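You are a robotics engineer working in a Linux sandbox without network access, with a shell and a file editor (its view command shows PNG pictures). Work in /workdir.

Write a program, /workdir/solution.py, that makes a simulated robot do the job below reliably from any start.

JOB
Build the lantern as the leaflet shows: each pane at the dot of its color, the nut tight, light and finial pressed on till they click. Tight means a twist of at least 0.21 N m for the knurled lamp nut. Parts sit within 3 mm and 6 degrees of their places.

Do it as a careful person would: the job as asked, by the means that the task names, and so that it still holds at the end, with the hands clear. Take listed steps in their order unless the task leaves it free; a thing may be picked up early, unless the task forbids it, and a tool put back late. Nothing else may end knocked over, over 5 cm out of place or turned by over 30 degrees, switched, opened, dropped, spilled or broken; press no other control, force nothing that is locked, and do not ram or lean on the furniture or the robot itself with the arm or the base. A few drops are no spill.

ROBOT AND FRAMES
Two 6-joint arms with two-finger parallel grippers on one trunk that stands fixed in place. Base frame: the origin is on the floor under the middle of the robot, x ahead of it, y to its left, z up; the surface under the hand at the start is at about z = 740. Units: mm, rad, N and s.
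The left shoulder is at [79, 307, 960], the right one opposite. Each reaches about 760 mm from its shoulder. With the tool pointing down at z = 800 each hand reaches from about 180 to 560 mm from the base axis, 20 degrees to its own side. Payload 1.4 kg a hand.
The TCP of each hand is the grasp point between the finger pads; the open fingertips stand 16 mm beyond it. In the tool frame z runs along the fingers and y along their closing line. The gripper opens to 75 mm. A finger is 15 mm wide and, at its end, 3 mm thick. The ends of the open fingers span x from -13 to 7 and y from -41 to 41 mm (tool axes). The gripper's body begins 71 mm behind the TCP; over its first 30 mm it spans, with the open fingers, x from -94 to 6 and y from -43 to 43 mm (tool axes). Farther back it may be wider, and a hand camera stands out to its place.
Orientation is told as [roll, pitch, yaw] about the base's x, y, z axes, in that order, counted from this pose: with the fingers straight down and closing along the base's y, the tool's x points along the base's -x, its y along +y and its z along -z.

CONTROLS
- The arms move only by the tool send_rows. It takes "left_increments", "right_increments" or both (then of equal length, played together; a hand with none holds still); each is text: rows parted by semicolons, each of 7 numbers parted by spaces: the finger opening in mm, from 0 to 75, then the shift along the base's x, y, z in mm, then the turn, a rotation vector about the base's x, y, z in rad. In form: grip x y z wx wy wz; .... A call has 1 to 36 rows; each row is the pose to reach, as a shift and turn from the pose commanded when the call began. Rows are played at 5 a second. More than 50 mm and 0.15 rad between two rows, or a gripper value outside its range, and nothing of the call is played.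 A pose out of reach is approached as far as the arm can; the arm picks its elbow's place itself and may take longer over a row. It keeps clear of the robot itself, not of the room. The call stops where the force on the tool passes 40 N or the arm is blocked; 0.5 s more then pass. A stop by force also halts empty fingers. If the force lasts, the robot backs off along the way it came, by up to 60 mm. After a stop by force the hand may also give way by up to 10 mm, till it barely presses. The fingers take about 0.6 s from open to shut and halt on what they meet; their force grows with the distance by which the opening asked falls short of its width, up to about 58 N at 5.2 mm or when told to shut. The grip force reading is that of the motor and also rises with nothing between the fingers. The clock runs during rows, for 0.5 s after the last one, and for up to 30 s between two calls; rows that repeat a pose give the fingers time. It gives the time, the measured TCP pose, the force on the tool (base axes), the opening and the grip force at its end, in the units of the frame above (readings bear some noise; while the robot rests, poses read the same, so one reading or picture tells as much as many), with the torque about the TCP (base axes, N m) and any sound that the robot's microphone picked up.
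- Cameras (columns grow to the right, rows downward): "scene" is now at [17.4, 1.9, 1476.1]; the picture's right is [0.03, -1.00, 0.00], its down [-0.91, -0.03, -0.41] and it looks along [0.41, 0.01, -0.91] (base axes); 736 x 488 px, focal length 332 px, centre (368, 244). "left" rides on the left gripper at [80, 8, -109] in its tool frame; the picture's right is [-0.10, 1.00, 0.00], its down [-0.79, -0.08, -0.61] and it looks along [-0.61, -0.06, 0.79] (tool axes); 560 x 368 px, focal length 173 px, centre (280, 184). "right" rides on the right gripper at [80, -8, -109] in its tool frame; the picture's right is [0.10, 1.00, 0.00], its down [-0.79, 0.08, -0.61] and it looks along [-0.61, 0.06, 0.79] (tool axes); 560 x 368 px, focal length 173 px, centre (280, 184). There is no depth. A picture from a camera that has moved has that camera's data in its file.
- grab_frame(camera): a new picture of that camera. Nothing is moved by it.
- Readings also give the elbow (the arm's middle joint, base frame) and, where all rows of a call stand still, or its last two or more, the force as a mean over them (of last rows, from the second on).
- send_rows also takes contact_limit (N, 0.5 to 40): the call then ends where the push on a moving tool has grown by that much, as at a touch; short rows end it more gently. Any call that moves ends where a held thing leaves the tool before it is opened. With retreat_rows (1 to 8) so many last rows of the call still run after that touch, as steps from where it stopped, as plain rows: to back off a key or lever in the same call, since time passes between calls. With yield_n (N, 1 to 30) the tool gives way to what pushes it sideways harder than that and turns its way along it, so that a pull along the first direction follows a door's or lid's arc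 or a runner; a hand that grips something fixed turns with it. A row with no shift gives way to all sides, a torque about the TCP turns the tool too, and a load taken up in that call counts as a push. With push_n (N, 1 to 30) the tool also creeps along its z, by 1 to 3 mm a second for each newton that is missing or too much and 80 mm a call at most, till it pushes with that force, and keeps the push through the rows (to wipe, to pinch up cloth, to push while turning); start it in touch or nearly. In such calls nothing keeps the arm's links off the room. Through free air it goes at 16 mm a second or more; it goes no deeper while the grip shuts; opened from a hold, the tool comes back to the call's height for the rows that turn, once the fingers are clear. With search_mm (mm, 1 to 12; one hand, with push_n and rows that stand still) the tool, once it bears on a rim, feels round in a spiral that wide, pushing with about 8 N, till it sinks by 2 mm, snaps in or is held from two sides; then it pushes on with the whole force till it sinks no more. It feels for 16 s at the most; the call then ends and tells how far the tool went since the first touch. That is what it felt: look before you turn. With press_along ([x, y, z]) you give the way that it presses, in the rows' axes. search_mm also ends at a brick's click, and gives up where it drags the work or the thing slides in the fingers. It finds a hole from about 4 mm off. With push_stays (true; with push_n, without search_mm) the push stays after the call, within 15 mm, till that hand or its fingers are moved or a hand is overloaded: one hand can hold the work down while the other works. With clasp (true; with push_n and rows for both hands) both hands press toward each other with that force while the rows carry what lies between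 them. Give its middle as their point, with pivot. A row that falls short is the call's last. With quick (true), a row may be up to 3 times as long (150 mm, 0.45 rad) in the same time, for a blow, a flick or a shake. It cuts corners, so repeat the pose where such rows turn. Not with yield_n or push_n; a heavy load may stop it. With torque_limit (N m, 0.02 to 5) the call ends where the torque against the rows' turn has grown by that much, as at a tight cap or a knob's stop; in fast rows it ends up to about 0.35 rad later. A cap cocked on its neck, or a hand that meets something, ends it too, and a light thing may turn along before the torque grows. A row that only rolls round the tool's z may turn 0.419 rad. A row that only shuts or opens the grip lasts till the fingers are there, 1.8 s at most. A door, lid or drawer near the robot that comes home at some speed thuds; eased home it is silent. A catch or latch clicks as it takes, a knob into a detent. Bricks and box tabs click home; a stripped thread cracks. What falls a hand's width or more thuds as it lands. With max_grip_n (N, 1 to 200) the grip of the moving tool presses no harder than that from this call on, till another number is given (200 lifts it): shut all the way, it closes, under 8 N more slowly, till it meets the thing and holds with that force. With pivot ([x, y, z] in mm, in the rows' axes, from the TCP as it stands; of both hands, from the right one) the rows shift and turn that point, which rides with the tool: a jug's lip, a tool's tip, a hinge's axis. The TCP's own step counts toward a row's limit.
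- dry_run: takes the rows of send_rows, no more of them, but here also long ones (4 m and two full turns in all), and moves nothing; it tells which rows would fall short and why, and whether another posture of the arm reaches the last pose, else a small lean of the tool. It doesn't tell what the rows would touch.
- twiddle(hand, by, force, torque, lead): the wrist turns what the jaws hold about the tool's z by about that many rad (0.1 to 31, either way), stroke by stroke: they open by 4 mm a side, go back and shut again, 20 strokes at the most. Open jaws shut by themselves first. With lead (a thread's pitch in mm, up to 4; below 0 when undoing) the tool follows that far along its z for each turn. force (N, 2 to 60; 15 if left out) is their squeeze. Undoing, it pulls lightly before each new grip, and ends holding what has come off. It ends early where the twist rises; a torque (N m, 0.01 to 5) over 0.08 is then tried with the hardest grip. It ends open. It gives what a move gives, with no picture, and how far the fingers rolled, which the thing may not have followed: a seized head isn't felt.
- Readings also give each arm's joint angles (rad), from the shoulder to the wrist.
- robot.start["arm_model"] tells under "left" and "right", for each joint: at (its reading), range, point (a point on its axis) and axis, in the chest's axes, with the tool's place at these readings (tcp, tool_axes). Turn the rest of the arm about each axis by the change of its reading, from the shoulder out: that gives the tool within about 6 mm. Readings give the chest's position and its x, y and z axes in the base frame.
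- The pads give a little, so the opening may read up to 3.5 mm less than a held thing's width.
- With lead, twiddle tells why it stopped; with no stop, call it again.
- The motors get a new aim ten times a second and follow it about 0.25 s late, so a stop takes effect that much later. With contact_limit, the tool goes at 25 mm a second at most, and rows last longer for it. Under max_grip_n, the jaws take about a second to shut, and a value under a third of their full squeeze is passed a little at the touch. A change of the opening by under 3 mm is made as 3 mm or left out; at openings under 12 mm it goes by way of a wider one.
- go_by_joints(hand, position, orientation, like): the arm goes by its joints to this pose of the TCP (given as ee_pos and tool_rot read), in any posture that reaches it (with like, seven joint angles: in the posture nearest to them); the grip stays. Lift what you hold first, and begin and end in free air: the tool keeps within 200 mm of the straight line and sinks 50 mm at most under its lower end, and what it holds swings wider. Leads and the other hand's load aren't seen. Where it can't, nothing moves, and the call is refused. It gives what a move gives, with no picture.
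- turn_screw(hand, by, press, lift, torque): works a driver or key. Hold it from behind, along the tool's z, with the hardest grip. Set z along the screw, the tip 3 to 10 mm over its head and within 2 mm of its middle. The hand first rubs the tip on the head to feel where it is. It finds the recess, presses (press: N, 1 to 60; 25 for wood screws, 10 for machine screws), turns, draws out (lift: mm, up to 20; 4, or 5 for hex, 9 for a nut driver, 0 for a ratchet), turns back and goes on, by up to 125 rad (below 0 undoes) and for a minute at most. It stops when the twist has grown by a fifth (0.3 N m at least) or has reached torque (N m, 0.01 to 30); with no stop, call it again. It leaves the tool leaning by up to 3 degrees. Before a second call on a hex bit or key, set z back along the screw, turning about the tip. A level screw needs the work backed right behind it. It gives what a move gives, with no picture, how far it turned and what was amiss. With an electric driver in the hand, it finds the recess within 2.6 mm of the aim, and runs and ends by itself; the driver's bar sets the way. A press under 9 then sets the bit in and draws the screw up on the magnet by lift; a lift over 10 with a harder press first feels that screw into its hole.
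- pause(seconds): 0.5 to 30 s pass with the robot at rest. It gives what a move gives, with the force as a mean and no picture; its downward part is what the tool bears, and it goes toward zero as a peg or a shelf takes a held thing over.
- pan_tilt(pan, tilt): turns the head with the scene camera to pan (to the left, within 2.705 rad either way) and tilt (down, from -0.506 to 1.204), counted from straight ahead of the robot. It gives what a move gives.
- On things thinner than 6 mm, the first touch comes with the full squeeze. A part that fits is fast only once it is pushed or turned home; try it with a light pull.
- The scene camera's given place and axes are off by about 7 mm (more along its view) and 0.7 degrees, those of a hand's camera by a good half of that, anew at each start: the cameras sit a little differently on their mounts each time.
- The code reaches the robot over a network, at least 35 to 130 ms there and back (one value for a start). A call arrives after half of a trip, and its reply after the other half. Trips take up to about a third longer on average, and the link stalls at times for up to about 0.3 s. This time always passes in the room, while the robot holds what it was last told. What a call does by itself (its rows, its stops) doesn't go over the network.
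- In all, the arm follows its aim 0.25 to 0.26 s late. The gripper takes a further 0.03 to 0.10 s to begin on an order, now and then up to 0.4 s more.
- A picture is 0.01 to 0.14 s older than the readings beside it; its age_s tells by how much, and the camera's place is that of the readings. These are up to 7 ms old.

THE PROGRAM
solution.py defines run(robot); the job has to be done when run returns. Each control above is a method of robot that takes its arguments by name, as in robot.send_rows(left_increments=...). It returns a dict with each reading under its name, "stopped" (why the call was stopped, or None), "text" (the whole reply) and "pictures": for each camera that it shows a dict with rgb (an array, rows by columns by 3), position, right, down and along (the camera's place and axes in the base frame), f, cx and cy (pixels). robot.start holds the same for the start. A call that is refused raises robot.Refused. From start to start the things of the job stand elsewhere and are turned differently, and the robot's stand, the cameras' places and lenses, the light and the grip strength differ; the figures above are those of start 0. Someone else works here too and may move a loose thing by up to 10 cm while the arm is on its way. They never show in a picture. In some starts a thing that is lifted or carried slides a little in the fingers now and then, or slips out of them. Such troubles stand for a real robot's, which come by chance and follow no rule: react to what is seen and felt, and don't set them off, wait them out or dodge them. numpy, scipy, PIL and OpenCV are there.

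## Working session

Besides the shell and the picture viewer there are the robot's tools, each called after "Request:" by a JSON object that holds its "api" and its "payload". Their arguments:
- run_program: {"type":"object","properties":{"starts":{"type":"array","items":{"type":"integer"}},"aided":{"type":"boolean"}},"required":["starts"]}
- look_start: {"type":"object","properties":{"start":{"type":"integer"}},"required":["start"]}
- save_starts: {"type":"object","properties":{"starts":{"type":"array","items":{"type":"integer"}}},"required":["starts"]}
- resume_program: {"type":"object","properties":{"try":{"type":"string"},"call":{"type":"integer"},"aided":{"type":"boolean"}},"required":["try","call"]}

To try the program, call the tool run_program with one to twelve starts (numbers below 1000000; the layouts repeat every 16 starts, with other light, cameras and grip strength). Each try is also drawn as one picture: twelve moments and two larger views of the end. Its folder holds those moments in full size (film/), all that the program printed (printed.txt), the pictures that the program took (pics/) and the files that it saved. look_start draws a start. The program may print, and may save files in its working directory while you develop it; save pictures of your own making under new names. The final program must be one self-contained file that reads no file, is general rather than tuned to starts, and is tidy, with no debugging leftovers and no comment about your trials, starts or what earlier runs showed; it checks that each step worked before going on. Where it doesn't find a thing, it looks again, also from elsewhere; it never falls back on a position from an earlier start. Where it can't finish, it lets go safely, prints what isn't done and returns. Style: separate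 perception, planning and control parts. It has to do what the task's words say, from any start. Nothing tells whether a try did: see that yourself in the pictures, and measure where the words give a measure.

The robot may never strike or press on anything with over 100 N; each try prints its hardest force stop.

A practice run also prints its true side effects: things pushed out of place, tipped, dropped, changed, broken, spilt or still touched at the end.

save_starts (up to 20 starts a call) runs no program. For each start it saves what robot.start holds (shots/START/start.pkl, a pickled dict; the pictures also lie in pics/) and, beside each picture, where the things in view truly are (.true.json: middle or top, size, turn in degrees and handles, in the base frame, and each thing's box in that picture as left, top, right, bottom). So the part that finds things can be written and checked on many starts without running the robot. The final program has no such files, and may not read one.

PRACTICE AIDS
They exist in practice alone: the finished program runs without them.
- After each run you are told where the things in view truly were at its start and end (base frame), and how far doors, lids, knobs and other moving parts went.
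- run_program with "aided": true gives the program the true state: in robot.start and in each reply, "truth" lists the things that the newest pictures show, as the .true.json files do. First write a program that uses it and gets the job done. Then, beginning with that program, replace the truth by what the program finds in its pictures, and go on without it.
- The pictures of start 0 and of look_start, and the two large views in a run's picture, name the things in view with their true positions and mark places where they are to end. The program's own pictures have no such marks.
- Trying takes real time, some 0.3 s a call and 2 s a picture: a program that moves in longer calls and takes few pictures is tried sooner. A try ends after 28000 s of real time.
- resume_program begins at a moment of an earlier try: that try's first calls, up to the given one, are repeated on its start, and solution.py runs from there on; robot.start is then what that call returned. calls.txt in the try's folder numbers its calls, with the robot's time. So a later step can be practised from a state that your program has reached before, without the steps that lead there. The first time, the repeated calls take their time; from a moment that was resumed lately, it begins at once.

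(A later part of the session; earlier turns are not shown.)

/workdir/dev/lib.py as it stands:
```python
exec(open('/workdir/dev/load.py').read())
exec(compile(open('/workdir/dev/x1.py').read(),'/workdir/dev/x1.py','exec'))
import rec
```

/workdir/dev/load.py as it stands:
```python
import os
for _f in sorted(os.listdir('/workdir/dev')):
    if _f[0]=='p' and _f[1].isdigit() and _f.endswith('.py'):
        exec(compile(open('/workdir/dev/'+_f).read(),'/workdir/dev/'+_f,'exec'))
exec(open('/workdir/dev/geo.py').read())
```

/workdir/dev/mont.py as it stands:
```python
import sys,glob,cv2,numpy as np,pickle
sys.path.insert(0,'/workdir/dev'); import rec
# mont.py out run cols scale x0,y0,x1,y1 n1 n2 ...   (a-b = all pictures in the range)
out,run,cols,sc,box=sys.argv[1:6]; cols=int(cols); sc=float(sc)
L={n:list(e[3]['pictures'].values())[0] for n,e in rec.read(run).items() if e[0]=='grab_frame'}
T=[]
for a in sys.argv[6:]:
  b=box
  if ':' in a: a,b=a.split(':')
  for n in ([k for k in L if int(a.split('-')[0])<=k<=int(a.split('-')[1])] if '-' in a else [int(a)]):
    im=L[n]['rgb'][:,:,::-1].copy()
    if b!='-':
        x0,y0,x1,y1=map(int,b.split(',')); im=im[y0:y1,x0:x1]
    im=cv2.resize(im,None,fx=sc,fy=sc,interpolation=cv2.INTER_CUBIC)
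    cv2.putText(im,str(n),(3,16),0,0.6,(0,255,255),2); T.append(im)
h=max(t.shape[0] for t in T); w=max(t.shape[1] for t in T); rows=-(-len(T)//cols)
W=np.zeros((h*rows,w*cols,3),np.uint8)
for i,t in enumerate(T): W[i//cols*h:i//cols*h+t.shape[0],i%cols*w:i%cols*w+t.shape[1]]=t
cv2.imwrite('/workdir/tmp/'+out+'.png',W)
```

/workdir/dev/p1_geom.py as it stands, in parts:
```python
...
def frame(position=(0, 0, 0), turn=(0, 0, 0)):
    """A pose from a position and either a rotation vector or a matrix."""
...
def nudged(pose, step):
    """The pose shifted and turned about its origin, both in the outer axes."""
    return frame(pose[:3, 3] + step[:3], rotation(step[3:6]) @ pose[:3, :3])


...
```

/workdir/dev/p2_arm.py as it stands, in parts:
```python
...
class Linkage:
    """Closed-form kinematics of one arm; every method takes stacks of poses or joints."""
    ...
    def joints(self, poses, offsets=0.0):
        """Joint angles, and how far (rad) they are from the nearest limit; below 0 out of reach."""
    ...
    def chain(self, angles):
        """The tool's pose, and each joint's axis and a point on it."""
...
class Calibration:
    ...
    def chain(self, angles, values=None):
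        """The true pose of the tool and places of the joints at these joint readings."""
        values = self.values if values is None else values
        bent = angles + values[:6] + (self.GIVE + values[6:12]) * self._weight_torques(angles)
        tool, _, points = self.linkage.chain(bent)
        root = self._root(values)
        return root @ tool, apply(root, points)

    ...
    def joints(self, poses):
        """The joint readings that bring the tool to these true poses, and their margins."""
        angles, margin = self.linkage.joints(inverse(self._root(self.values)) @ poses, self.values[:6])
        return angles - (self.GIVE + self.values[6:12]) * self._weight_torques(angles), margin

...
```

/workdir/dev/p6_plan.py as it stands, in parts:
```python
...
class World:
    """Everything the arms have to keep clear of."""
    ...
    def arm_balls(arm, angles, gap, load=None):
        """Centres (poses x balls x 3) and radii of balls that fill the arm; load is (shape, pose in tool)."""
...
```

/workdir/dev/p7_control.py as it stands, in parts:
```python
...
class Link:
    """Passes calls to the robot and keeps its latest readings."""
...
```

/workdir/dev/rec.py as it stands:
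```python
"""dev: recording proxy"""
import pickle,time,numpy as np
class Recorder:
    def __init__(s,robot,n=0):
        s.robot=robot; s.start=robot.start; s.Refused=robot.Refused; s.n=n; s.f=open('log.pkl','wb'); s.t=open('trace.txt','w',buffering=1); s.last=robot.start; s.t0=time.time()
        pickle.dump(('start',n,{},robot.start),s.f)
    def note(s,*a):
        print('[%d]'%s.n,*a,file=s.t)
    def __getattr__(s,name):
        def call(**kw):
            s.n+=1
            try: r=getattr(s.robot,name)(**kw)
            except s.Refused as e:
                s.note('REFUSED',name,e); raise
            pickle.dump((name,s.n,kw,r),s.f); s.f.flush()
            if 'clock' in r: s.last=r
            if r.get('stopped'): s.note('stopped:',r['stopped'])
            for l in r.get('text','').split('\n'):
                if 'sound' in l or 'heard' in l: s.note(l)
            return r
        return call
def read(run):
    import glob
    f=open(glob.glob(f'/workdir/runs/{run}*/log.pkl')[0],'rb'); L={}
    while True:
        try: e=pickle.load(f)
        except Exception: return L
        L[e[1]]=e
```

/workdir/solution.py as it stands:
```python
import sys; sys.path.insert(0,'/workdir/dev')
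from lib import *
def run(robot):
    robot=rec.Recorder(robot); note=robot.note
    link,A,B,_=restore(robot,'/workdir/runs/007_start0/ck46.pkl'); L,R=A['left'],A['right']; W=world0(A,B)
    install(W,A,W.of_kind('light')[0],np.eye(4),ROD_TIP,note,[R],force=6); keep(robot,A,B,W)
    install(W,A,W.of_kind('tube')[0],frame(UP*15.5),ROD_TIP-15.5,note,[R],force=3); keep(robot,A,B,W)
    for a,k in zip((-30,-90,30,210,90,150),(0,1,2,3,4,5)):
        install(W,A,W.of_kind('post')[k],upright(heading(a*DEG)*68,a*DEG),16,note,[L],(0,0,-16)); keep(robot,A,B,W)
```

View /workdir/tmp/m.png

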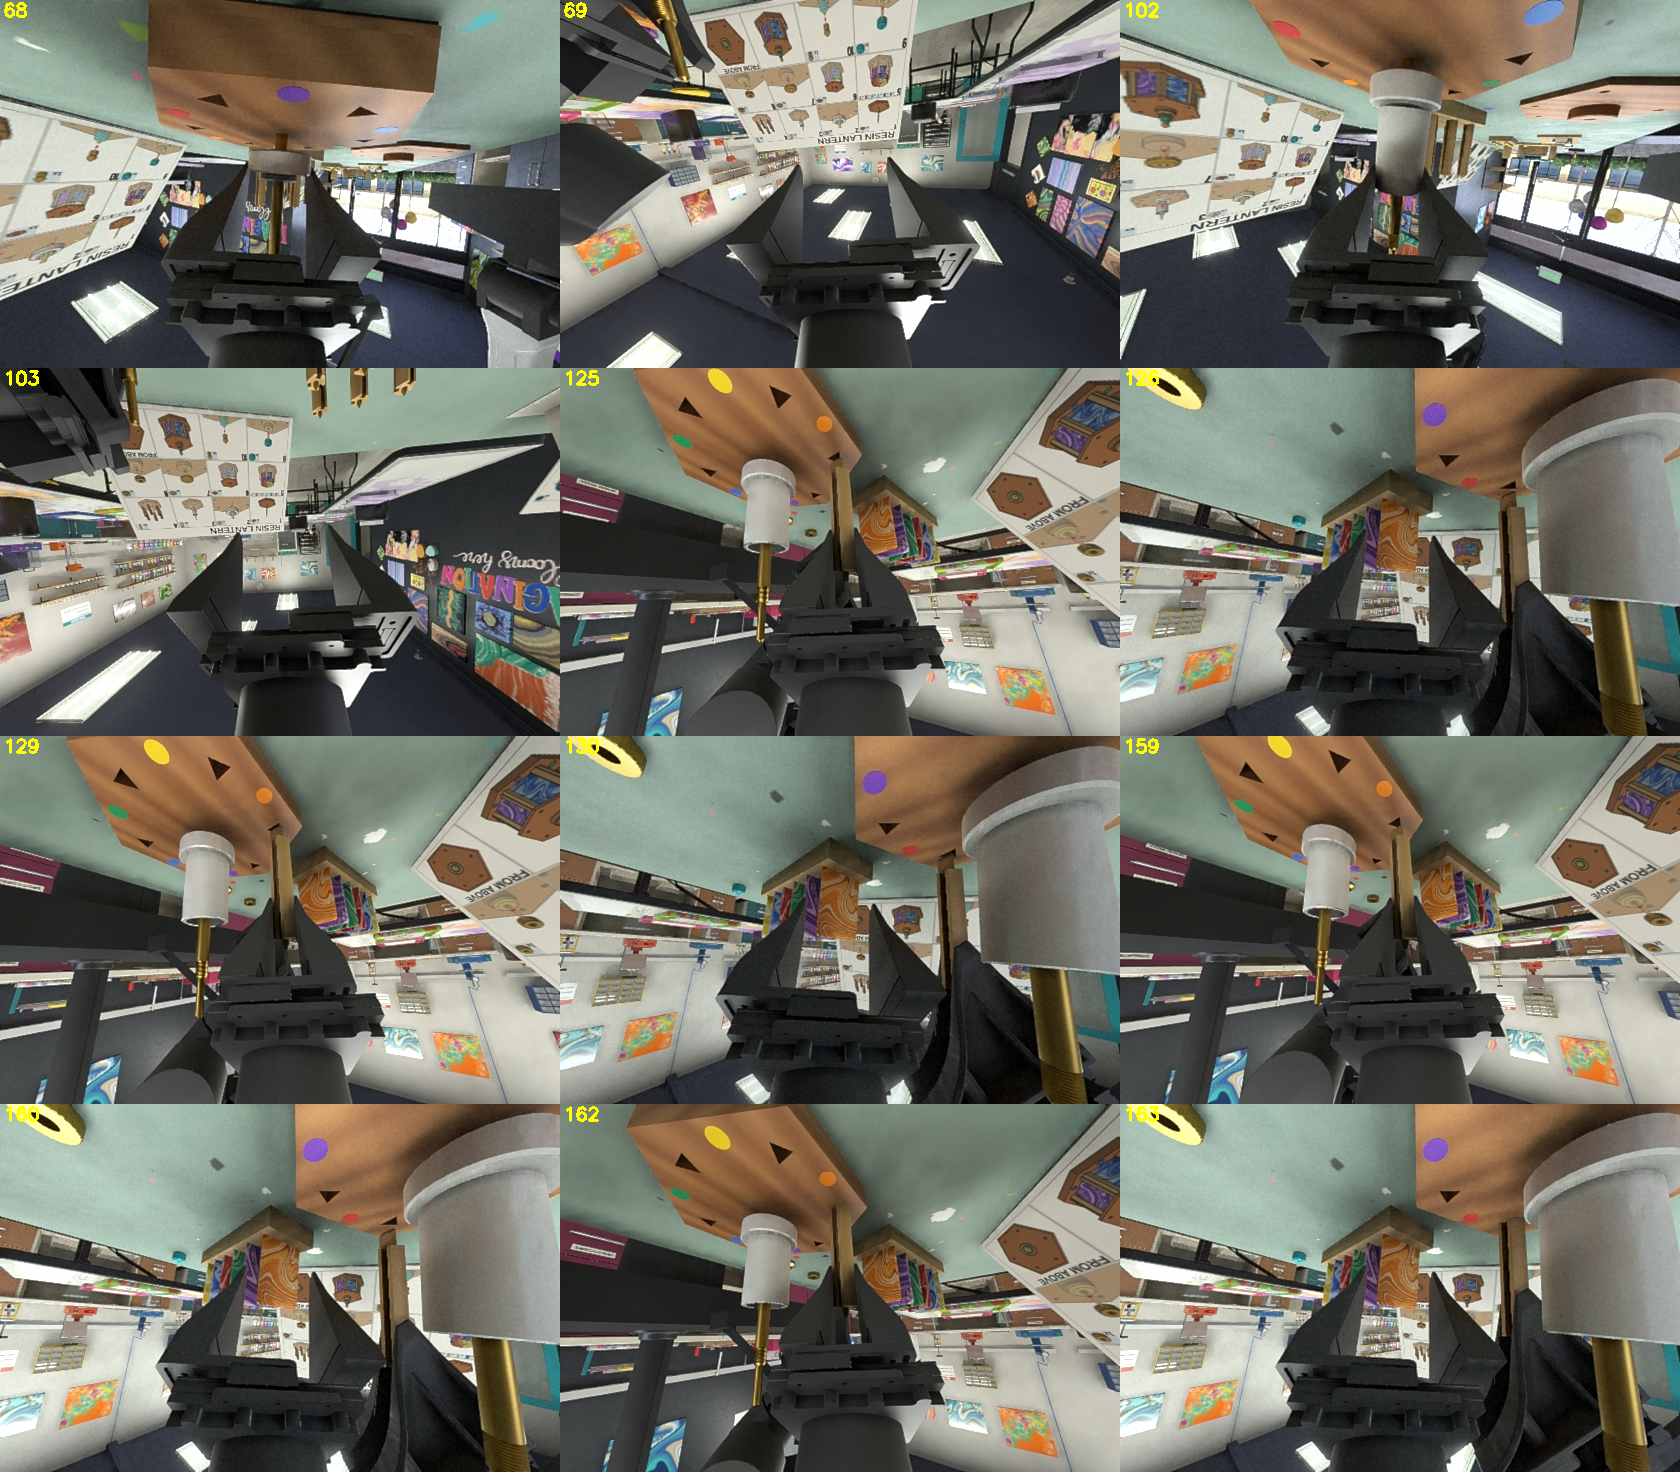

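```bash
cd /workdir; cut -c1-200 runs/015_start0/trace.txt | tail -25; ls runs/018_start0/pics | head -30; python dev/mont.py m 018 3 4 - 68:220,90,360,200 74:200,20,340,130 102:220,20,360,130 125:140,50,280,160 ; echo
```

```text
[48] located light 0.51 [136] [ 0.98 -0.3  -0.8   0.    0.    0.  ]
[52] again 0.73 [113] [ 0.14 -0.84  0.   -0.   -0.    0.  ] miss [-0.2 -0.   1.1]
[53] shut p [ 318.9 -191.3  759.1] F [ 0.1 -0.6  0.9] T [-0.01  0.07  0.01] gap 48.7/58 
[55] in hand 0.70 [120] [ 0.548 -0.191  0.004  0.003  0.005 -0.004] p [ 319.2 -192.1  808. ] F [-0.3  0.9 -4.8] T [-0.05 -0.13 -0.01] gap 48.7/58 
[57] obs [ 434.401   56.073 1001.74 ]
[61]   seen [0.72 0.59] [0.69 0.65] [98, 79] dG [-0.89 -0.01  1.53 -0.   -0.    0.  ] drift [-0.2  0.6  0.3]
[61] align [1.06 3.1  0.48] [ 0.6  0.3 -0. ]
[64]   seen [0.72 0.59] [0.66 0.18] [101, 76] dG [-0.66 -0.05  1.03  0.    0.   -0.  ] drift [-0.8  1.5  0.4]
[64] align [0.49 1.36 0.81] [-0.2 -0.3 -0. ]
[67]   seen [0.72 0.76] [0.66 0.31] [97, 80] dG [-0.06 -0.07  0.18  0.   -0.   -0.  ] drift [-0.8  1.   0.5]
[67] align [ 0.92 -0.59 -0.76] [-0.3 -0.3 -0. ]
[70]   seen [0.73 0.67] [0.69 0.2 ] [118, 75] dG [ 0.06  0.06 -0.15 -0.    0.    0.  ] drift [-1.   1.5  0.6]
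[70] align [-0.98  0.61  1.12] [ 0.1 -0.  -0. ]
[71] push [ 0.1  0.2 99.5] 135.8 p [355.2  -6.2 881.9] F [-0.4  0.2  3.3] T [-0.06  0.14 -0.02] gap 48.7/58 
[72] push [ 0.4  0.8 21.1] 141.3 p [355.5  -5.7 803.5] F [0.1 0.5 3.4] T [-0.07  0.05 -0.06] gap 48.7/58 
[73] heard: snap
[73] push [1.3 1.8 2.1] 146.9 p [356.3  -4.8 784.4] F [-4.2 -3.8  6.8] T [ 0.09 -0.14  0.03] gap 48.7/58 heard: snap
[74] checkpoint
[75] push 6 [1.6 1.8 1. ] 150.5 p [356.6  -4.8 783.2] F [-5.2 -4.4  5.9] T [0.   0.02 0.04] gap 48.7/58 
[77] push 10 [ 7.4  7.4 -0.4] 154.2 p [361.8   0.2 781.4] F [-8.9 -8.2 12.8] T [-0.03 -0.05 -0.01] gap 48.7/58 
[79] push 15 [13.1 13.2 -1.3] 157.8 p [366.8   5.3 780. ] F [-10.9 -10.5  17.6] T [-0.05 -0.02 -0.02] gap 48.7/58 
[81] push 20 [15.3 14.7 -1.8] 161.4 p [368.8   6.6 779.2] F [-12.7 -12.3  22.3] T [-0.04 -0.1  -0.06] gap 48.7/58 
[83] stopped: stopped in row 5 (right hand): the force on the tool passed its limit at 42 N (the readings are from after the stop); the commanded pose is now the measured one
[83] push 28 [21.4 21.7 -0. ] 163.1 p [374.2  12.7 780.4] F [-12.5 -12.1  23.7] T [-1.28  1.18 -0.12] gap 48.7/58 stops so far: 1, the hardest at 42 N | stopped in row 5 (right hand): the force on the
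[88] checkpoint
063_right.json
063_right.png
068_right.json
068_right.png
071_right.json
071_right.png
078_right.json
078_right.png
079_left.json
079_left.png
081_right.json
081_right.png
082_left.json
082_left.png
088_right.json
088_right.png
089_left.json
089_left.png
090_right.json
090_right.png
091_left.json
091_left.png
094_right.json
094_right.png
097_right.json
097_right.png
101_right.json
101_right.png
105_right.json
105_right.png
```

View /workdir/tmp/m.png

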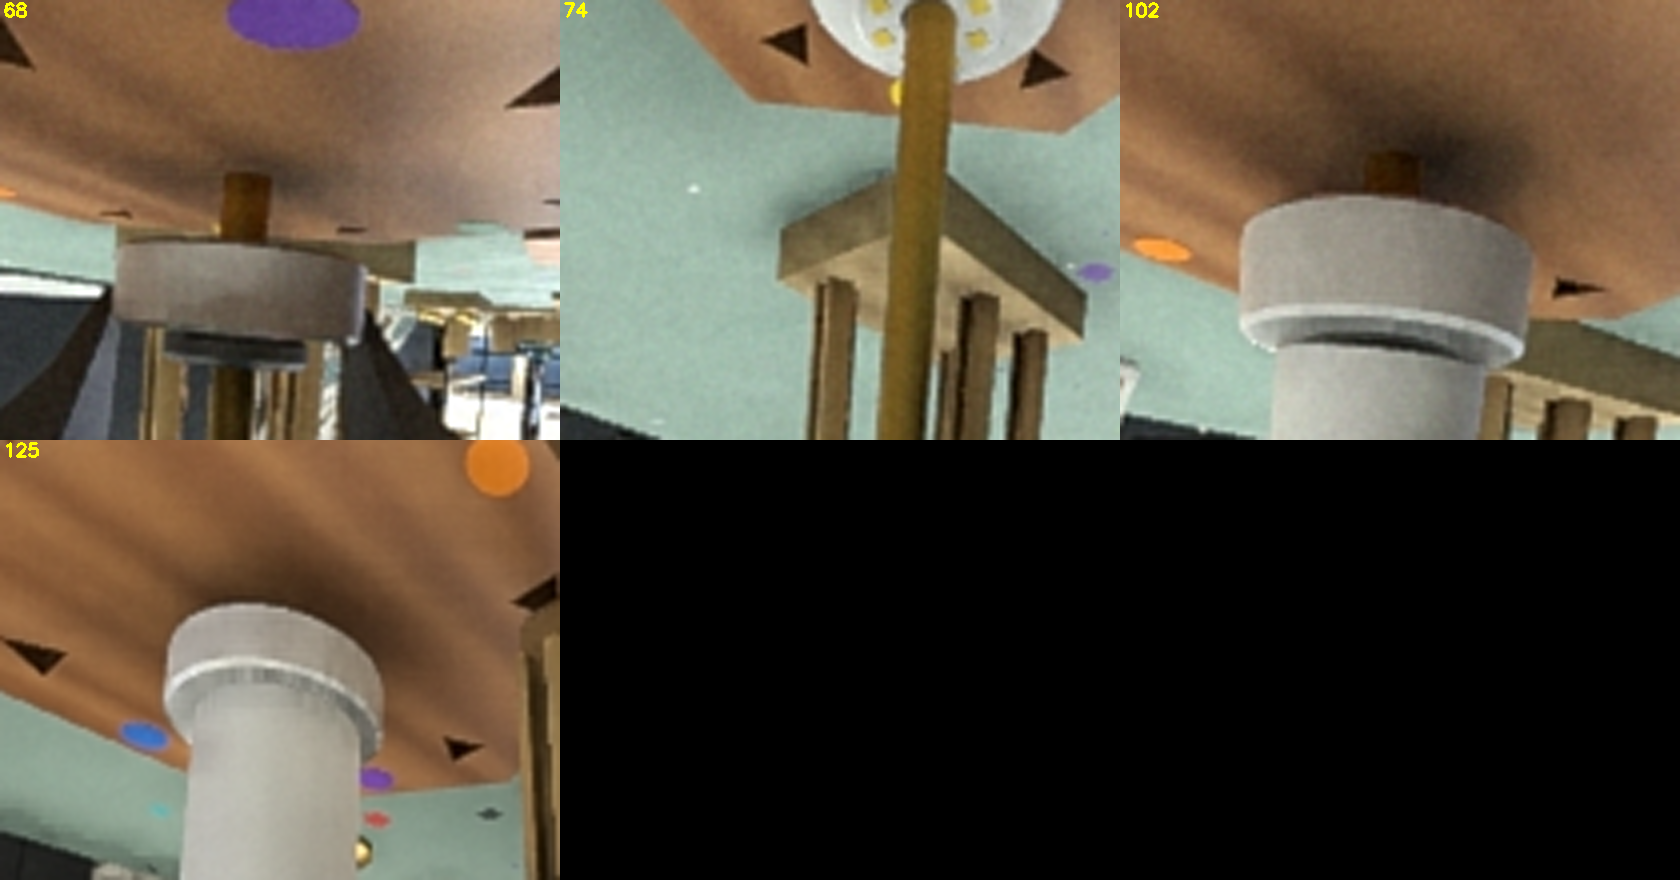

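```bash
cd /workdir; cat > tmp/a1.py <<'E'
import sys; sys.path.insert(0,'/workdir/dev')
from lib import *
L=rec.read('018')
d=pickle.load(open('/workdir/runs/018_start0/ck166.pkl','rb'))
for n in range(173,179):
    e=L[n]
    if e[0]!='send_rows': continue
    k=[k for k in e[2] if k.endswith('increments')][0]; rows=np.array([r.split() for r in e[2][k].split(';')],float)
    print(n,k,len(rows),e[3]['stopped'],np.round(e[3]['left_ee_pos']),np.round(e[3]['left_tool_rot'],2),np.round(e[3]['left_wrist_force']),np.round(e[3]['left_joint angles'],2))
    if n in(176,178): print(rows[:,1:].round(2))
print([(t[0],t[1][:3,3].round()) for t in d['things'] if t[0] in('post','base')])
E
python tmp/a1.py
```

```text
173 left_increments 2 None [457. 263. 835.] [ 0.   -0.58  0.23] [-5.  0.  4.] [0.14 0.34 0.   2.1  0.16 1.78 0.32]
174 left_increments 8 None [459. 263. 881.] [ 0.   -0.58  0.23] [ 1.  1. -4.] [0.14 0.24 0.   2.01 0.34 1.78 0.31]
176 left_increments 20 None [396.  80. 921.] [ 0.04 -0.59 -0.23] [ 3.  2. -4.] [0.65 0.2  0.   1.9  0.51 1.84 0.36]
[[  -1.89  -16.13    2.86   -0.      0.     -0.03]
 [  -9.61  -55.97   10.09   -0.      0.01   -0.12]
 [ -21.52  -94.74   17.42   -0.      0.01   -0.21]
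 [ -37.51 -131.99   24.85   -0.      0.01   -0.29]
 [ -57.38 -167.31   32.38   -0.      0.02   -0.38]
 [ -80.93 -200.27   39.99   -0.      0.02   -0.46]
 [-107.88 -230.48   47.7    -0.      0.03   -0.55]
 [-137.93 -257.59   55.49   -0.      0.03   -0.64]
 [-170.74 -281.26   63.37    0.      0.04   -0.73]
 [-205.93 -301.19   71.33    0.      0.04   -0.81]
 [-243.08 -317.12   79.38    0.01    0.04   -0.9 ]
 [-233.83 -324.43   72.6     0.01    0.04   -0.83]
 [-207.35 -327.84   59.6     0.01    0.03   -0.71]
 [-180.15 -328.99   45.4     0.01    0.02   -0.59]
 [-152.43 -327.7    30.01    0.01    0.01   -0.47]
 [-124.43 -323.83   13.46    0.01   -0.     -0.35]
 [-107.61 -320.19    2.99    0.01   -0.01   -0.28]
 [-100.61 -318.39   -1.49    0.01   -0.02   -0.25]
 [-100.61 -318.39   -1.49    0.01   -0.02   -0.25]
 [-100.61 -318.39   -1.49    0.01   -0.02   -0.25]]
177 right_increments 24 None [395.  78. 921.] [ 0.04 -0.59 -0.23] [ 2.  2. -3.] [0.66 0.2  0.   1.9  0.51 1.84 0.37]
178 left_increments 17 None [361. -15. 879.] [ 0.22 -0.62 -0.12] [-4. 20. 22.] [0.96 0.55 0.   1.57 0.75 2.18 0.83]
[[  -1.12   -4.01   -1.74   -0.     -0.      0.01]
 [  -3.83  -14.11   -6.02   -0.     -0.      0.02]
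 [  -6.56  -24.21  -10.29   -0.     -0.      0.03]
 [  -9.28  -34.31  -14.56   -0.     -0.      0.05]
 [ -12.    -44.41  -18.82   -0.     -0.      0.06]
 [ -14.73  -54.52  -23.07   -0.01   -0.      0.08]
 [ -17.46  -64.63  -27.32   -0.01   -0.      0.09]
 [ -20.19  -74.74  -31.56   -0.01   -0.01    0.11]
 [ -22.92  -84.85  -35.8    -0.01   -0.01    0.12]
 [ -25.66  -94.97  -40.03   -0.01   -0.01    0.13]
 [ -28.38 -105.09  -44.25   -0.01   -0.01    0.15]
 [ -31.12 -115.21  -48.47   -0.01   -0.01    0.16]
 [ -33.87 -125.33  -52.68   -0.01   -0.01    0.18]
 [ -35.5  -131.4   -55.2    -0.02   -0.01    0.19]
 [ -36.2  -133.93  -56.25   -0.02   -0.01    0.19]
 [ -36.2  -133.93  -56.25   -0.02   -0.01    0.19]
 [ -36.2  -133.93  -56.25   -0.02   -0.01    0.19]]
[('base', array([360.,  -1., 762.])), ('post', array([418., -35., 762.])), ('post', array([460., 253., 763.])), ('post', array([425., 194., 763.])), ('post', array([471., 206., 763.])), ('post', array([437., 148., 763.])), ('post', array([483., 159., 763.]))]
```

```bash
cd /workdir; cat > tmp/a1.py <<'E'
import sys; sys.path.insert(0,'/workdir/dev')
from lib import *
L=rec.read('018')
for n in (175,176,177,178):
    e=L[n]; print(n,e[0]); print(e[3].get('text','')[:1500])
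d=pickle.load(open('/workdir/runs/018_start0/ck166.pkl','rb'))
class Lk: pass
class Rb:
    start=L[176][3]
lk=Link(Rb); A={}
for h,s in d['arms'].items(): A[h]=Arm.__new__(Arm); A[h].__dict__=s; A[h].link=lk; A[h].load=None
a=World.arm_balls(A['left'],A['left'].angles,18); b=World.arm_balls(A['right'],A['right'].angles,A['right'].gap)
D=cdist(a[0][0],b[0][0])-a[1][:,None]-b[1][None]; i,j=np.unravel_index(D.argmin(),D.shape); print(D.min(),a[0][0][i],a[1][i],b[0][0][j],b[1][j],i,j,len(a[1]))
E
python tmp/a1.py
```

```text
175 grab_frame
taken
176 send_rows
clock: 276.7
left_ee_pos: [396.4, 79.8, 920.8]
left_tool_rot: [0.036, -0.592, -0.229]
left_wrist_force: [3.2, 1.9, -3.5]
left_ft_torque: [0.11, -0.23, -0.05]
left_finger_gap: 18.2
left_grip_force: 58.0
left_joint angles: [0.651, 0.202, 0.0, 1.897, 0.506, 1.836, 0.361]
left_elbow: [117.9, 256.0, 1219.3]
left hand out of reach, approached as far as the arm can: row 6 (row 6: the arm would meet the other arm; short by 15.0 mm and 0.035 rad)
right_ee_pos: [368.9, -99.2, 830.6]
right_tool_rot: [0.03, -0.768, -0.771]
right_wrist_force: [0.0, -0.3, -0.1]
right_ft_torque: [0.06, 0.05, 0.05]
right_finger_gap: 53.5
right_grip_force: 0.0
right_joint angles: [0.806, 0.48, 0.0, 1.918, 0.709, 2.339, 1.55]
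right_elbow: [158.0, -198.1, 1194.1]
left joints allow a turn about the tool's z of: [0.0, -1.222]
chest position: [0.2, 0.2, 960.1]
chest axes: [[1.0, 0.0, 0.0], [0.0, 1.0, 0.0], [0.0, 0.0, 1.0]]
head pan, tilt: [0.031, 1.143]
177 send_rows
clock: 282.6
left_ee_pos: [394.9, 78.5, 921.1]
left_tool_rot: [0.035, -0.588, -0.227]
left_wrist_force: [1.8, 2.5, -2.7]
left_mean force: [2.1, 2.67, -2.18]
left_ft_torque: [0.08, -0.15, -0.09]
left_finger_gap: 18.2
left_grip_force: 58.3
left_joint angles: [0.656, 0.202, 0.0, 1.895, 0.511, 1.836, 0.367]
left_elbow: [117.9, 256.0, 1219.3]
right_ee_pos: [338.9, -147.6, 873.3]
right_tool_rot: [0.195, -0.944, 1.18]
right_wrist_force: [5.5, -0.2, -1.2]
right_mean force: [4.88, 0.24, -0.93]
right_ft_torque: [-0.14, 0.08, -0.07]
right_finger_gap: 53.5
right_grip_force: 0.1
right_joint angles: [0.154, 0.077, 0.0, 2.374, 0.286, 0.675, -0.93]
right_elbow: [99.8, -294.0, 1223.1]
right joints allow a turn about the tool's z of: [3.142, -1.047]
chest position: [0.2, 0.2, 960.1]
chest axes: [[1.0, 0.0, 0.0], [0.0, 1.0, 0.0], [0.0, 0.0, 1.0]]
head pan, tilt: [0.031, 1.143]
178 send_rows
clock: 286.6
left_ee_pos: [361.0, -15.4, 879.2]
left_tool_rot: [0.22, -0.625, -0.124]
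left_wrist_force: [-3.7, 19.5, 22.3]
left_mean force: [-3.9, 19.77, 22.95]
left_ft_torque: [-1.33, 0.07, -0.3]
left_finger_gap: 18.2
left_grip_force: 58.4
left_joint angles: [0.965, 0.553, 0.0, 1.567, 0.754, 2.178, 0.829]
left_elbow: [150.1, 170.2, 1184.9]
right_ee_pos: [338.8, -147.6, 873.3]
right_tool_rot: [0.195, -0.946, 1.18]
right_wrist_force: [3.6, 1.1, -0.6]
right_mean force: [4.24, 0.24, -1.06]
right_ft_torque: [-0.09, 0.08, -0.08]
right_finger_gap: 53.5
right_grip_force: 0.1
right_joint angles: [0.154, 0.077, 0.0, 2.375, 0.286, 0.674, -0.93]
right_elbow: [99.8, -294.0, 1223.1]
left joints allow a turn about the tool's z of: [1.222, -1.047]
chest position: [-0.1, 0.6, 960.1]
chest axes: [[1.0, 0.0, 0.0004], [0.0, 1.0, -0.0005], [-0.0004, 0.0005, 1.0]]
head pan, tilt: [0.031, 1.143]
44.456556224195396 [ 327.929   76.69  1084.218] 45.0 [ 292.61   -54.743 1053.786] 50.0 111 110 112
```

```bash
cd /workdir; cat >> tmp/a1.py <<'E'
e=L[176]; rows=np.array([r.split() for r in e[2]['left_increments'].split(';')],float)
lk.readings=L[174][3]; a=A['left']; S=a.read_pose
b=World.arm_balls(A['right'],A['right'].angles,A['right'].gap)
for k,r in enumerate(rows):
    q=a.model.linkage.joints(nudged(S,r[1:]))[0]; x=World.arm_balls(a,q,18)
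    D=cdist(x[0][0],b[0][0])-x[1][:,None]-b[1][None]; i,j=np.unravel_index(D.argmin(),D.shape); print(k+1,round(D.min()),x[0][0][i].round(),x[1][i],b[0][0][j].round(),b[1][j],i,j)
E
python tmp/a1.py | tail -20; grep -l "would meet" runs/*/calls.txt runs/*/trace.txt; python - <<'E'
import sys; sys.path.insert(0,'/workdir/dev')
import rec,glob
for r in range(5,19):
    try: L=rec.read('%03d'%r)
    except Exception as e: continue
    for n,e in L.items():
        for l in e[3].get('text','').split('\n'):
            if 'out of reach' in l: print(r,n,l[:200])
E
```

```text
1 200 [ 353.  233. 1112.] 50.0 [ 293.  -55. 1054.] 50.0 110 110
2 168 [ 385.  191. 1057.] 45.0 [ 293.  -55. 1054.] 50.0 111 110
3 132 [ 373.  157. 1064.] 45.0 [ 293.  -55. 1054.] 50.0 111 110
4 96 [ 358.  124. 1072.] 45.0 [ 293.  -55. 1054.] 50.0 111 110
5 62 [ 339.   93. 1079.] 45.0 [ 293.  -55. 1054.] 50.0 111 110
6 28 [324.  31. 999.] 17.0 [297. -52. 980.] 45.0 80 111
7 -4 [304.  -0. 987.] 12.0 [297. -52. 980.] 45.0 64 111
8 -41 [ 301.  -35. 1040.] 17.0 [ 293.  -55. 1054.] 50.0 72 110
9 -59 [ 293.  -50. 1061.] 17.0 [ 293.  -55. 1054.] 50.0 69 110
10 -44 [ 245.  -89. 1068.] 17.0 [ 255.  -92. 1089.] 50.0 68 109
11 -33 [ 230.  -74. 1075.] 17.0 [ 255.  -92. 1089.] 50.0 70 109
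12 -39 [ 239.  -80. 1069.] 17.0 [ 255.  -92. 1089.] 50.0 70 109
13 -48 [ 275.  -62. 1056.] 17.0 [ 293.  -55. 1054.] 50.0 71 110
14 -53 [ 299.  -59. 1042.] 17.0 [ 293.  -55. 1054.] 50.0 71 110
15 -62 [ 243.  -65. 1074.] 45.0 [ 255.  -92. 1089.] 50.0 111 109
16 -67 [ 268.  -67. 1057.] 45.0 [ 293.  -55. 1054.] 50.0 111 110
17 -77 [ 283.  -67. 1046.] 45.0 [ 293.  -55. 1054.] 50.0 111 110
18 -77 [ 289.  -67. 1041.] 45.0 [ 293.  -55. 1054.] 50.0 111 110
19 -77 [ 289.  -67. 1041.] 45.0 [ 293.  -55. 1054.] 50.0 111 110
20 -77 [ 289.  -67. 1041.] 45.0 [ 293.  -55. 1054.] 50.0 111 110
12 75 left hand out of reach, approached as far as the arm can: row 9 (row 9: joint 4 at its end (1 is at the shoulder); short by 11.0 mm and 0.0 rad)
18 176 left hand out of reach, approached as far as the arm can: row 6 (row 6: the arm would meet the other arm; short by 15.0 mm and 0.035 rad)
```

```bash
cd /workdir; cat > tmp/a2.py <<'E'
import sys; sys.path.insert(0,'/workdir/dev')
from lib import *
def rp(r,h): return frame(r[h+'_ee_pos'],Rotation.from_euler('xyz',r[h+'_tool_rot']).as_matrix()@TOOL_DOWN)
X=[];Y=[];Q=[];V=[]
for run in ('007','008'):
  L=rec.read(run); r0=L[min(L)][3]
  if run!='007': break
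  lk={h:Linkage(s,r0['chest position']) for h,s in SIDES.items()}; cmd={h:rp(r0,h) for h in SIDES}
  for n,e in L.items():
    if e[0]!='send_rows': continue
    for h in SIDES:
        if h+'_increments' in e[2]:
            row=np.array(e[2][h+'_increments'].split(';')[-1].split(),float); cmd[h]=nudged(cmd[h],row[1:]); r=e[3]
            if h+'_mean force' not in r: continue
            q=lk[h].joints(rp(r,h))[0]; qc=lk[h].joints(cmd[h])[0]; T,ax,pt=lk[h].chain(q)
            tau=(np.cross(ax,T[:3,3]-pt)*1e-3)@np.array(r[h+'_mean force'])+ax@np.array(r[h+'_ft_torque'])
            X.append(qc-q); Y.append(tau); Q.append(q)
X=np.array(X);Y=np.array(Y); print(len(X))
for j in range(6):
    p=np.polyfit(X[:,j],Y[:,j],1); print(j,p.round(2),'corr %.2f'%np.corrcoef(X[:,j],Y[:,j])[0,1],'sd dq',X[:,j].std().round(4),'sd tau',Y[:,j].std().round(3),'range',X[:,j].min().round(4),X[:,j].max().round(4))
E
python tmp/a2.py
```

```text
42
0 [-40.26  -0.03] corr -0.26 sd dq 0.0021 sd tau 0.324 range -0.0054 0.0042
1 [41.52  0.25] corr 0.35 sd dq 0.0052 sd tau 0.613 range -0.0067 0.0138
2 [-147.34    0.22] corr -0.45 sd dq 0.0053 sd tau 1.752 range -0.018 0.0049
3 [77.6   0.37] corr 0.58 sd dq 0.0094 sd tau 1.249 range -0.0153 0.018
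4 [6.45 0.02] corr 0.40 sd dq 0.0078 sd tau 0.125 range -0.0138 0.0142
5 [-15.48   0.02] corr -0.69 sd dq 0.0088 sd tau 0.198 range -0.0139 0.0137
```

```bash
cd /workdir; for r in 016 017; do cat runs/${r}_start0/solution.py | tail -n +4; cut -c1-170 runs/${r}_start0/trace.txt | head -60; done
```

```text
    robot=rec.Recorder(robot); note=robot.note
    link,A,B,_=restore(robot,'/workdir/runs/007_start0/ck46.pkl'); L,R=A['left'],A['right']; W=world0(A,B)
    out=[]; rng=np.random.default_rng(0)
    for h,t in ((0,30),(70,35),(90,5)):
        T=tool_pose((320,-290,756.5),h*DEG,t*DEG); go(W,R,shifted(T,UP*35),12); R.glide(shifted(T,UP*8),60); R.glide(shifted(T,UP*1),20)
        lk=R.model.linkage; q0=R.angles; P0=lk.chain(q0)[0]; cmd=q0.copy(); seq=[]
        for d in [(0,0,0),(0,0,-3),(0,0,-6),(0,0,-9),(0,0,-12),(-3,0,-12),(-6,0,-12),(-6,3,-12),(-6,-3,-12),(0,-3,-12),(0,0,-6),(0,0,0),(0,0,4)]:
            q=lk.joints(shifted(P0,d))[0]
            a,b=lk.chain(cmd)[0],lk.chain(q)[0]; s=' '.join('%.4f'%x for x in (12,*difference(b,a))); link.call('send_rows',right_increments=';'.join([s]*4)); cmd=q
            seq.append((cmd,R.angles,R.reading('mean force'),R.reading('ft_torque'))); note(d,(R.read_pose[:3,3]-P0[:3,3]).round(1),seq[-1][2:])
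        out.append(seq); R.glide(shifted(T,UP*35),60)
    pickle.dump(out,open('k.pkl','wb'))
[50] (0, 0, 0) [-0.1  0.1  0. ] ([-0.2, -1.12, 4.11], [0.02, 0.1, 0.07])
[51] (0, 0, -3) [-0.9 -1.  -2.4] ([-7.06, -0.38, 23.17], [0.03, 0.03, 0.03])
[52] (0, 0, -6) [-2.8 -0.4 -4.8] ([-10.61, -1.07, 32.8], [0.03, -0.06, 0.0])
[53] stopped: stopped in row 2 (right hand): the force on the tool passed its limit at 47 N (the readings are from after the stop); the commanded pose is now the measured
    robot=rec.Recorder(robot); note=robot.note
    link,A,B,_=restore(robot,'/workdir/runs/007_start0/ck46.pkl'); L,R=A['left'],A['right']; W=world0(A,B)
    out=[]
    for p,h,t in (((350,130),50,35),((350,130),110,35),((350,130),50,50),((480,-50),30,25),((480,-50),90,40),((320,-290),60,10)):
        T=tool_pose((*p,0),h*DEG,t*DEG); b=Hand.balls(12); T=shifted(T,UP*(739.5-(apply(T,b[:,:3])[:,2]-b[:,3]).min()))
        q,m=R.model.joints(shifted(T,UP*6))
        if m<0.1 or W.room(R,q,12)[0]<4: note('skip',p,h,t); continue
        go(W,R,shifted(T,UP*35),12); R.glide(shifted(T,UP*8),60); R.glide(shifted(T,UP*2),20)
        lk=R.model.linkage; q0=R.angles; P0=lk.chain(q0)[0]; cmd=q0.copy(); seq=[]
        def to(d):
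            nonlocal cmd
            q=lk.joints(shifted(P0,d))[0]
            a,b=lk.chain(cmd)[0],lk.chain(q)[0]; s=' '.join('%.4f'%x for x in (12,*difference(b,a))); link.call('send_rows',right_increments=';'.join([s]*4)); cmd=q
            seq.append((cmd,R.angles,R.reading('mean force'),R.reading('ft_torque'),d)); note(d,(R.read_pose[:3,3]-P0[:3,3]).round(1),seq[-1][2:4])
            return seq[-1][2][2]
        z=0
        while to((0,0,z))<15 and z>-20: z-=1.5
        for d in [(-1.5,0),(-3,0),(-3,-1.5),(-3,-3),(-1.5,-3),(0,-3),(0,-1.5),(0,0)]: to((*d,z))
        out.append(seq); R.glide(shifted(T,UP*35),60); pickle.dump(out,open('k.pkl','wb'))
[50] (0, 0, 0) [-0.1 -0.1 -0.1] ([0.08, -0.49, 3.59], [-0.07, 0.09, 0.08])
[51] (0, 0, -1.5) [-0.2 -0.7 -1.7] ([-0.98, -1.97, 5.77], [-0.07, 0.07, 0.07])
[52] (0, 0, -3.0) [-0.6 -0.5 -2. ] ([-0.82, -2.15, 8.15], [-0.04, 0.11, 0.12])
[53] (0, 0, -4.5) [-0.7 -0.7 -2.3] ([-4.01, -7.08, 10.72], [0.04, 0.06, 0.09])
[54] (0, 0, -6.0) [-0.9 -0.6 -2.7] ([-6.67, -11.98, 14.29], [0.13, 0.02, 0.11])
[55] (0, 0, -7.5) [-0.8 -0.4 -3. ] ([-7.46, -12.54, 18.07], [0.13, 0.05, 0.11])
[56] (-1.5, 0, -7.5) [-1.1 -0.3 -2.9] ([-2.79, -6.23, 17.24], [0.02, 0.2, 0.09])
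[57] (-3, 0, -7.5) [-1.6 -0.3 -2.9] ([-0.87, -3.64, 16.42], [-0.01, 0.17, 0.11])
[58] (-3, -1.5, -7.5) [-1.3 -0.5 -2.9] ([-1.49, -2.88, 15.96], [0.0, 0.13, 0.04])
[59] (-3, -3, -7.5) [-0.8 -1.  -2.9] ([-0.73, -1.7, 13.51], [0.0, 0.08, 0.1])
[60] (-1.5, -3, -7.5) [ 0.3 -1.5 -3.1] ([-4.17, -5.76, 13.68], [0.07, -0.04, 0.07])
[61] (0, -3, -7.5) [ 1.2 -1.9 -3. ] ([-7.73, -10.5, 13.98], [0.05, -0.01, 0.02])
[62] (0, -1.5, -7.5) [ 0.8 -1.5 -3.1] ([-7.76, -11.63, 15.9], [0.13, -0.01, 0.02])
[63] (0, 0, -7.5) [ 0.6 -1.3 -3.2] ([-8.37, -12.22, 16.93], [0.12, 0.0, 0.07])
[68] (0, 0, 0) [ 0.3  0.3 -0.4] ([-1.63, -1.48, 2.59], [-0.09, 0.01, -0.06])
[69] (0, 0, -1.5) [-0.7  0.9 -0.6] ([1.73, 1.52, 4.57], [-0.04, -0.08, 0.0])
[70] (0, 0, -3.0) [-1.2  1.1 -0.8] ([2.62, 1.63, 5.89], [-0.08, -0.08, -0.01])
[71] (0, 0, -4.5) [-1.6  1.6 -0.8] ([2.33, 1.06, 6.9], [-0.05, -0.08, -0.04])
[72] (0, 0, -6.0) [-1.7  1.5 -1.3] ([1.5, -0.03, 9.05], [-0.04, -0.09, 0.01])
[73] (0, 0, -7.5) [-2.1  1.5 -1.7] ([1.59, -0.66, 10.82], [-0.03, -0.11, 0.02])
[74] (0, 0, -9.0) [-2.2  1.5 -1.9] ([1.56, -1.33, 12.83], [-0.03, -0.15, -0.01])
[75] (0, 0, -10.5) [-2.4  1.5 -2.2] ([1.44, -2.26, 13.88], [0.04, -0.15, 0.01])
[76] (0, 0, -12.0) [-2.1  1.4 -2.8] ([-5.62, -9.99, 16.3], [0.12, -0.27, 0.04])
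[77] (-1.5, 0, -12.0) [-2.6  1.5 -2.6] ([3.22, -2.75, 16.61], [0.01, -0.19, 0.04])
[78] (-3, 0, -12.0) [-2.9  1.7 -2.8] ([3.42, -3.73, 17.24], [0.09, -0.18, 0.07])
[79] (-3, -1.5, -12.0) [-2.9  1.6 -2.9] ([3.51, -3.28, 17.4], [0.02, -0.18, 0.09])
[80] (-3, -3, -12.0) [-2.6  1.2 -2.9] ([3.65, -2.52, 16.51], [0.01, -0.09, 0.08])
[81] (-1.5, -3, -12.0) [-2.2  1.  -3. ] ([-5.17, -9.22, 16.25], [0.12, -0.24, 0.02])
[82] (0, -3, -12.0) [-2.   0.9 -3. ] ([-5.95, -9.8, 16.44], [0.13, -0.25, -0.01])
[83] (0, -1.5, -12.0) [-2.2  1.3 -2.7] ([-5.6, -10.49, 15.46], [0.13, -0.23, 0.02])
[84] (0, 0, -12.0) [-2.5  1.5 -2.8] ([-4.54, -11.39, 16.54], [0.2, -0.2, 0.03])
[85] skip (350, 130) 50 50
[89] (0, 0, 0) [0.2 0.1 0. ] ([-7.02, -3.85, 2.32], [0.0, 0.06, 0.05])
[90] (0, 0, -1.5) [-0.6  0.3 -1.8] ([-5.69, -3.37, 2.44], [-0.02, 0.09, 0.07])
[91] (0, 0, -3.0) [-0.4  0.4 -2.7] ([-7.45, -4.57, 4.6], [0.0, -0.07, 0.07])
[92] (0, 0, -4.5) [-0.3  0.2 -3. ] ([-8.03, -4.54, 5.86], [0.03, -0.07, 0.05])
[93] (0, 0, -6.0) [-0.5  0.2 -3.3] ([-9.23, -5.19, 8.07], [0.06, -0.06, 0.06])
[94] (0, 0, -7.5) [-0.7  0.3 -3.5] ([-8.46, -5.13, 10.24], [0.07, -0.03, 0.1])
[95] (0, 0, -9.0) [-0.7  0.3 -4.3] ([-7.74, -4.22, 13.43], [0.07, -0.04, 0.06])
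[96] (0, 0, -10.5) [-0.9  0.3 -4.7] ([-7.44, -4.77, 15.64], [0.01, -0.01, 0.05])
[97] (-1.5, 0, -10.5) [-1.3  0.6 -4.3] ([-1.23, -0.92, 16.72], [0.0, 0.06, 0.09])
[98] (-3, 0, -10.5) [-1.4  0.7 -4.3] ([0.0, -0.26, 16.01], [-0.01, 0.04, 0.03])
[99] (-3, -1.5, -10.5) [-1.1  0.1 -4.3] ([-0.13, 0.05, 15.48], [-0.05, 0.06, 0.05])
[100] (-3, -3, -10.5) [-0.6 -0.7 -4.3] ([-0.41, 0.95, 15.28], [-0.11, 0.0, 0.04])
[101] (-1.5, -3, -10.5) [-0.3 -0.9 -4.4] ([-8.44, -2.79, 15.19], [-0.07, -0.13, -0.05])
[102] (0, -3, -10.5) [-0.1 -1.1 -4.4] ([-10.5, -4.05, 15.26], [-0.11, -0.15, -0.06])
[103] (0, -1.5, -10.5) [-0.3 -0.6 -4.4] ([-10.09, -4.96, 16.22], [-0.04, -0.13, -0.07])
[104] (0, 0, -10.5) [-0.3 -0.3 -4.4] ([-9.9, -5.83, 16.29], [0.0, -0.1, 0.03])
[109] (0, 0, 0) [ 0.   0.  -0.1] ([-3.86, -0.53, 2.83], [-0.11, 0.05, -0.08])
[110] (0, 0, -1.5) [ 0.   0.4 -0. ] ([-0.31, -0.17, 3.29], [-0.14, 0.08, -0.03])
[111] (0, 0, -3.0) [ 0.1  0.4 -0.9] ([-2.64, -1.28, 4.64], [-0.11, -0.02, -0.05])
[112] (0, 0, -4.5) [-0.7  2.  -1.2] ([-7.94, -3.9, 7.74], [-0.03, -0.21, -0.01])
[113] (0, 0, -6.0) [-0.9  2.  -1.6] ([-6.37, -4.03, 9.62], [-0.05, -0.14, -0.03])
[114] (0, 0, -7.5) [-0.9  2.2 -2. ] ([-5.03, -4.35, 11.2], [-0.05, -0.13, -0.01])
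[115] (0, 0, -9.0) [-1.1  2.2 -2.2] ([-4.41, -4.63, 12.81], [-0.05, -0.14, 0.0])
[116] (0, 0, -10.5) [-1.2  2.3 -2.5] ([-4.16, -5.64, 14.52], [-0.04, -0.18, -0.01])
[117] (0, 0, -12.0) [-1.2  2.5 -2.6] ([-8.63, -8.17, 16.53], [0.04, -0.34, 0.01])
[118] (-1.5, 0, -12.0) [-1.3  2.4 -2.6] ([0.48, -5.07, 15.62], [-0.02, -0.23, -0.02])
[119] (-3, 0, -12.0) [-1.6  2.6 -2.8] ([1.55, -6.56, 17.05], [-0.02, -0.25, -0.01])
[120] (-3, -1.5, -12.0) [-1.6  2.3 -3. ] ([1.28, -5.7, 16.55], [-0.04, -0.19, -0.04])
```

```bash
cd /workdir; cat > tmp/a3.py <<'E'
import sys; sys.path.insert(0,'/workdir/dev')
from lib import *
out=pickle.load(open('runs/017_start0/k.pkl','rb')); lk=Linkage(-1,(0.2,0.2,960.1))
import itertools
rows=[]
for g,seq in enumerate(out):
    for cmd,q,F,M,d in seq:
        T,ax,pt=lk.chain(q); tau=(np.cross(ax,T[:3,3]-pt)*1e-3)@np.array(F)+ax@np.array(M)
        rows.append((g,cmd-q,tau))
G=np.array([r[0] for r in rows]); X=np.array([r[1] for r in rows]); Y=np.array([r[2] for r in rows])
for j in range(6):
    x=X[:,j].copy(); y=Y[:,j].copy()
    for g in set(G): x[G==g]-=x[G==g].mean(); y[G==g]-=y[G==g].mean()
    print(j,'K %.1f'%(-(x@y)/(x@x)),'inv %.1f'%(-(y@y)/(x@y)),'corr %.2f'%np.corrcoef(x,y)[0,1],x.std().round(4),y.std().round(2))
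for g in (0,2): print(np.c_[X[G==g]*1e3,Y[G==g]].round(2))
E
python tmp/a3.py
```

```text
0 K 252.2 inv 462.9 corr -0.74 0.002 0.67
1 K 369.7 inv 668.2 corr -0.74 0.0043 2.15
2 K 276.1 inv 542.1 corr -0.71 0.0044 1.69
3 K -4.1 inv -3377.3 corr 0.03 0.0077 0.91
4 K 8.0 inv 48.2 corr -0.41 0.0086 0.17
5 K 16.2 inv 127.1 corr -0.36 0.0025 0.12
[[  0.08  -0.75   1.94  -3.16  -0.39  -0.16  -0.1   -1.63  -0.84  -0.16   0.    -0.07]
 [  0.06  -0.38   1.77  -5.69   1.25  -0.44  -0.08  -2.37  -0.83   0.03  -0.02  -0.08]
 [ -1.12   2.46   2.04  -8.97   2.33  -0.6   -0.15  -3.56  -1.52  -0.19   0.    -0.1 ]
 [ -1.83   6.21   0.08 -10.17   4.87  -1.1   -0.24  -3.75  -0.2    0.79  -0.05  -0.11]
 [ -2.09   7.41   4.47 -18.74   4.49  -1.66  -0.49  -4.51   0.7    1.61  -0.14  -0.17]
 [ -2.77   8.81   8.14 -25.19   6.66  -2.37  -0.31  -6.21  -0.08   1.48  -0.09  -0.15]
 [ -1.7    7.41  10.68 -24.69   8.26   0.37  -0.52  -7.23  -2.58  -0.04  -0.09  -0.07]
 [ -1.89   7.55   8.37 -18.37  12.93   4.04  -0.57  -7.46  -3.52  -0.69  -0.15  -0.09]
 [ -3.23   3.56  16.49 -22.81  15.33   0.41  -0.15  -7.32  -3.52  -0.74  -0.05  -0.01]
 [ -3.74   5.44   7.43  -4.49  16.11   0.46  -0.08  -6.4   -3.35  -0.89  -0.03  -0.06]
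 [ -4.12   6.89   3.51  -2.17  17.42  -1.52   0.19  -5.52  -1.55   0.15  -0.02  -0.08]
 [ -4.63   7.79   3.64  -6.24  17.73  -3.13   0.28  -4.43   0.6    1.49   0.    -0.07]
 [ -4.18   8.11   5.42 -14.53  17.86  -2.65  -0.03  -5.27   0.32   1.48  -0.08  -0.07]
 [ -2.5    8.28   7.79 -23.89  15.72  -2.05   0.11  -5.61   0.33   1.62  -0.02  -0.11]]
[[  0.04  -0.77   1.5   -0.73  -0.02   0.04   0.23   0.57   2.37   1.83   0.11  -0.05]
 [ -1.13  -0.81   0.7   -1.9    0.24  -1.13   0.11   0.28   1.88   1.53   0.07  -0.08]
 [ -1.09  -0.31   2.51  -4.22   0.23  -1.09   0.06  -0.45   1.94   1.78  -0.01  -0.11]
 [ -0.54   0.89   6.24 -11.12  -0.19  -0.67   0.2   -0.96   1.76   1.81   0.06  -0.07]
 [ -0.76   4.04   5.67 -13.7   -0.1   -0.87   0.24  -1.74   1.67   2.01   0.1   -0.07]
 [ -1.08   5.83   8.71 -20.54  -0.18  -1.25   0.11  -2.89   0.86   1.76   0.08  -0.11]
 [ -1.08   7.37   8.96 -22.33  -0.18  -1.25   0.27  -4.63  -0.4    1.32   0.13  -0.05]
 [ -1.3   10.36   8.23 -24.6   -0.09  -1.46  -0.05  -5.61  -0.92   1.27  -0.01  -0.08]
 [ -0.53   7.54  15.71 -29.19  -1.18   1.1    0.02  -7.56  -3.86  -0.47   0.04  -0.07]
 [  0.62   7.55  14.28 -21.76  -1.03   2.41  -0.08  -7.53  -4.21  -0.8   -0.02  -0.02]
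 [ -0.57   7.26  14.12 -18.31  -0.47  -0.39   0.1   -7.25  -4.05  -0.76   0.03  -0.04]
 [ -1.5    5.99  16.15 -17.15   0.89  -3.     0.55  -7.22  -4.1   -0.83   0.1   -0.02]
 [ -1.81   9.66   8.35 -12.85  -0.59  -4.2    0.93  -5.49  -0.93   1.14   0.2    0.06]
 [ -2.03  10.43   7.99 -18.06  -2.6   -5.53   0.92  -5.02  -0.05   1.74   0.16   0.04]
 [ -0.25  10.66   8.23 -21.45  -4.    -3.11   0.42  -5.47  -0.28   1.71   0.06   0.03]
 [  2.14   9.96  10.53 -26.95  -5.73  -0.15   0.11  -5.44  -0.19   1.8    0.    -0.08]]
```

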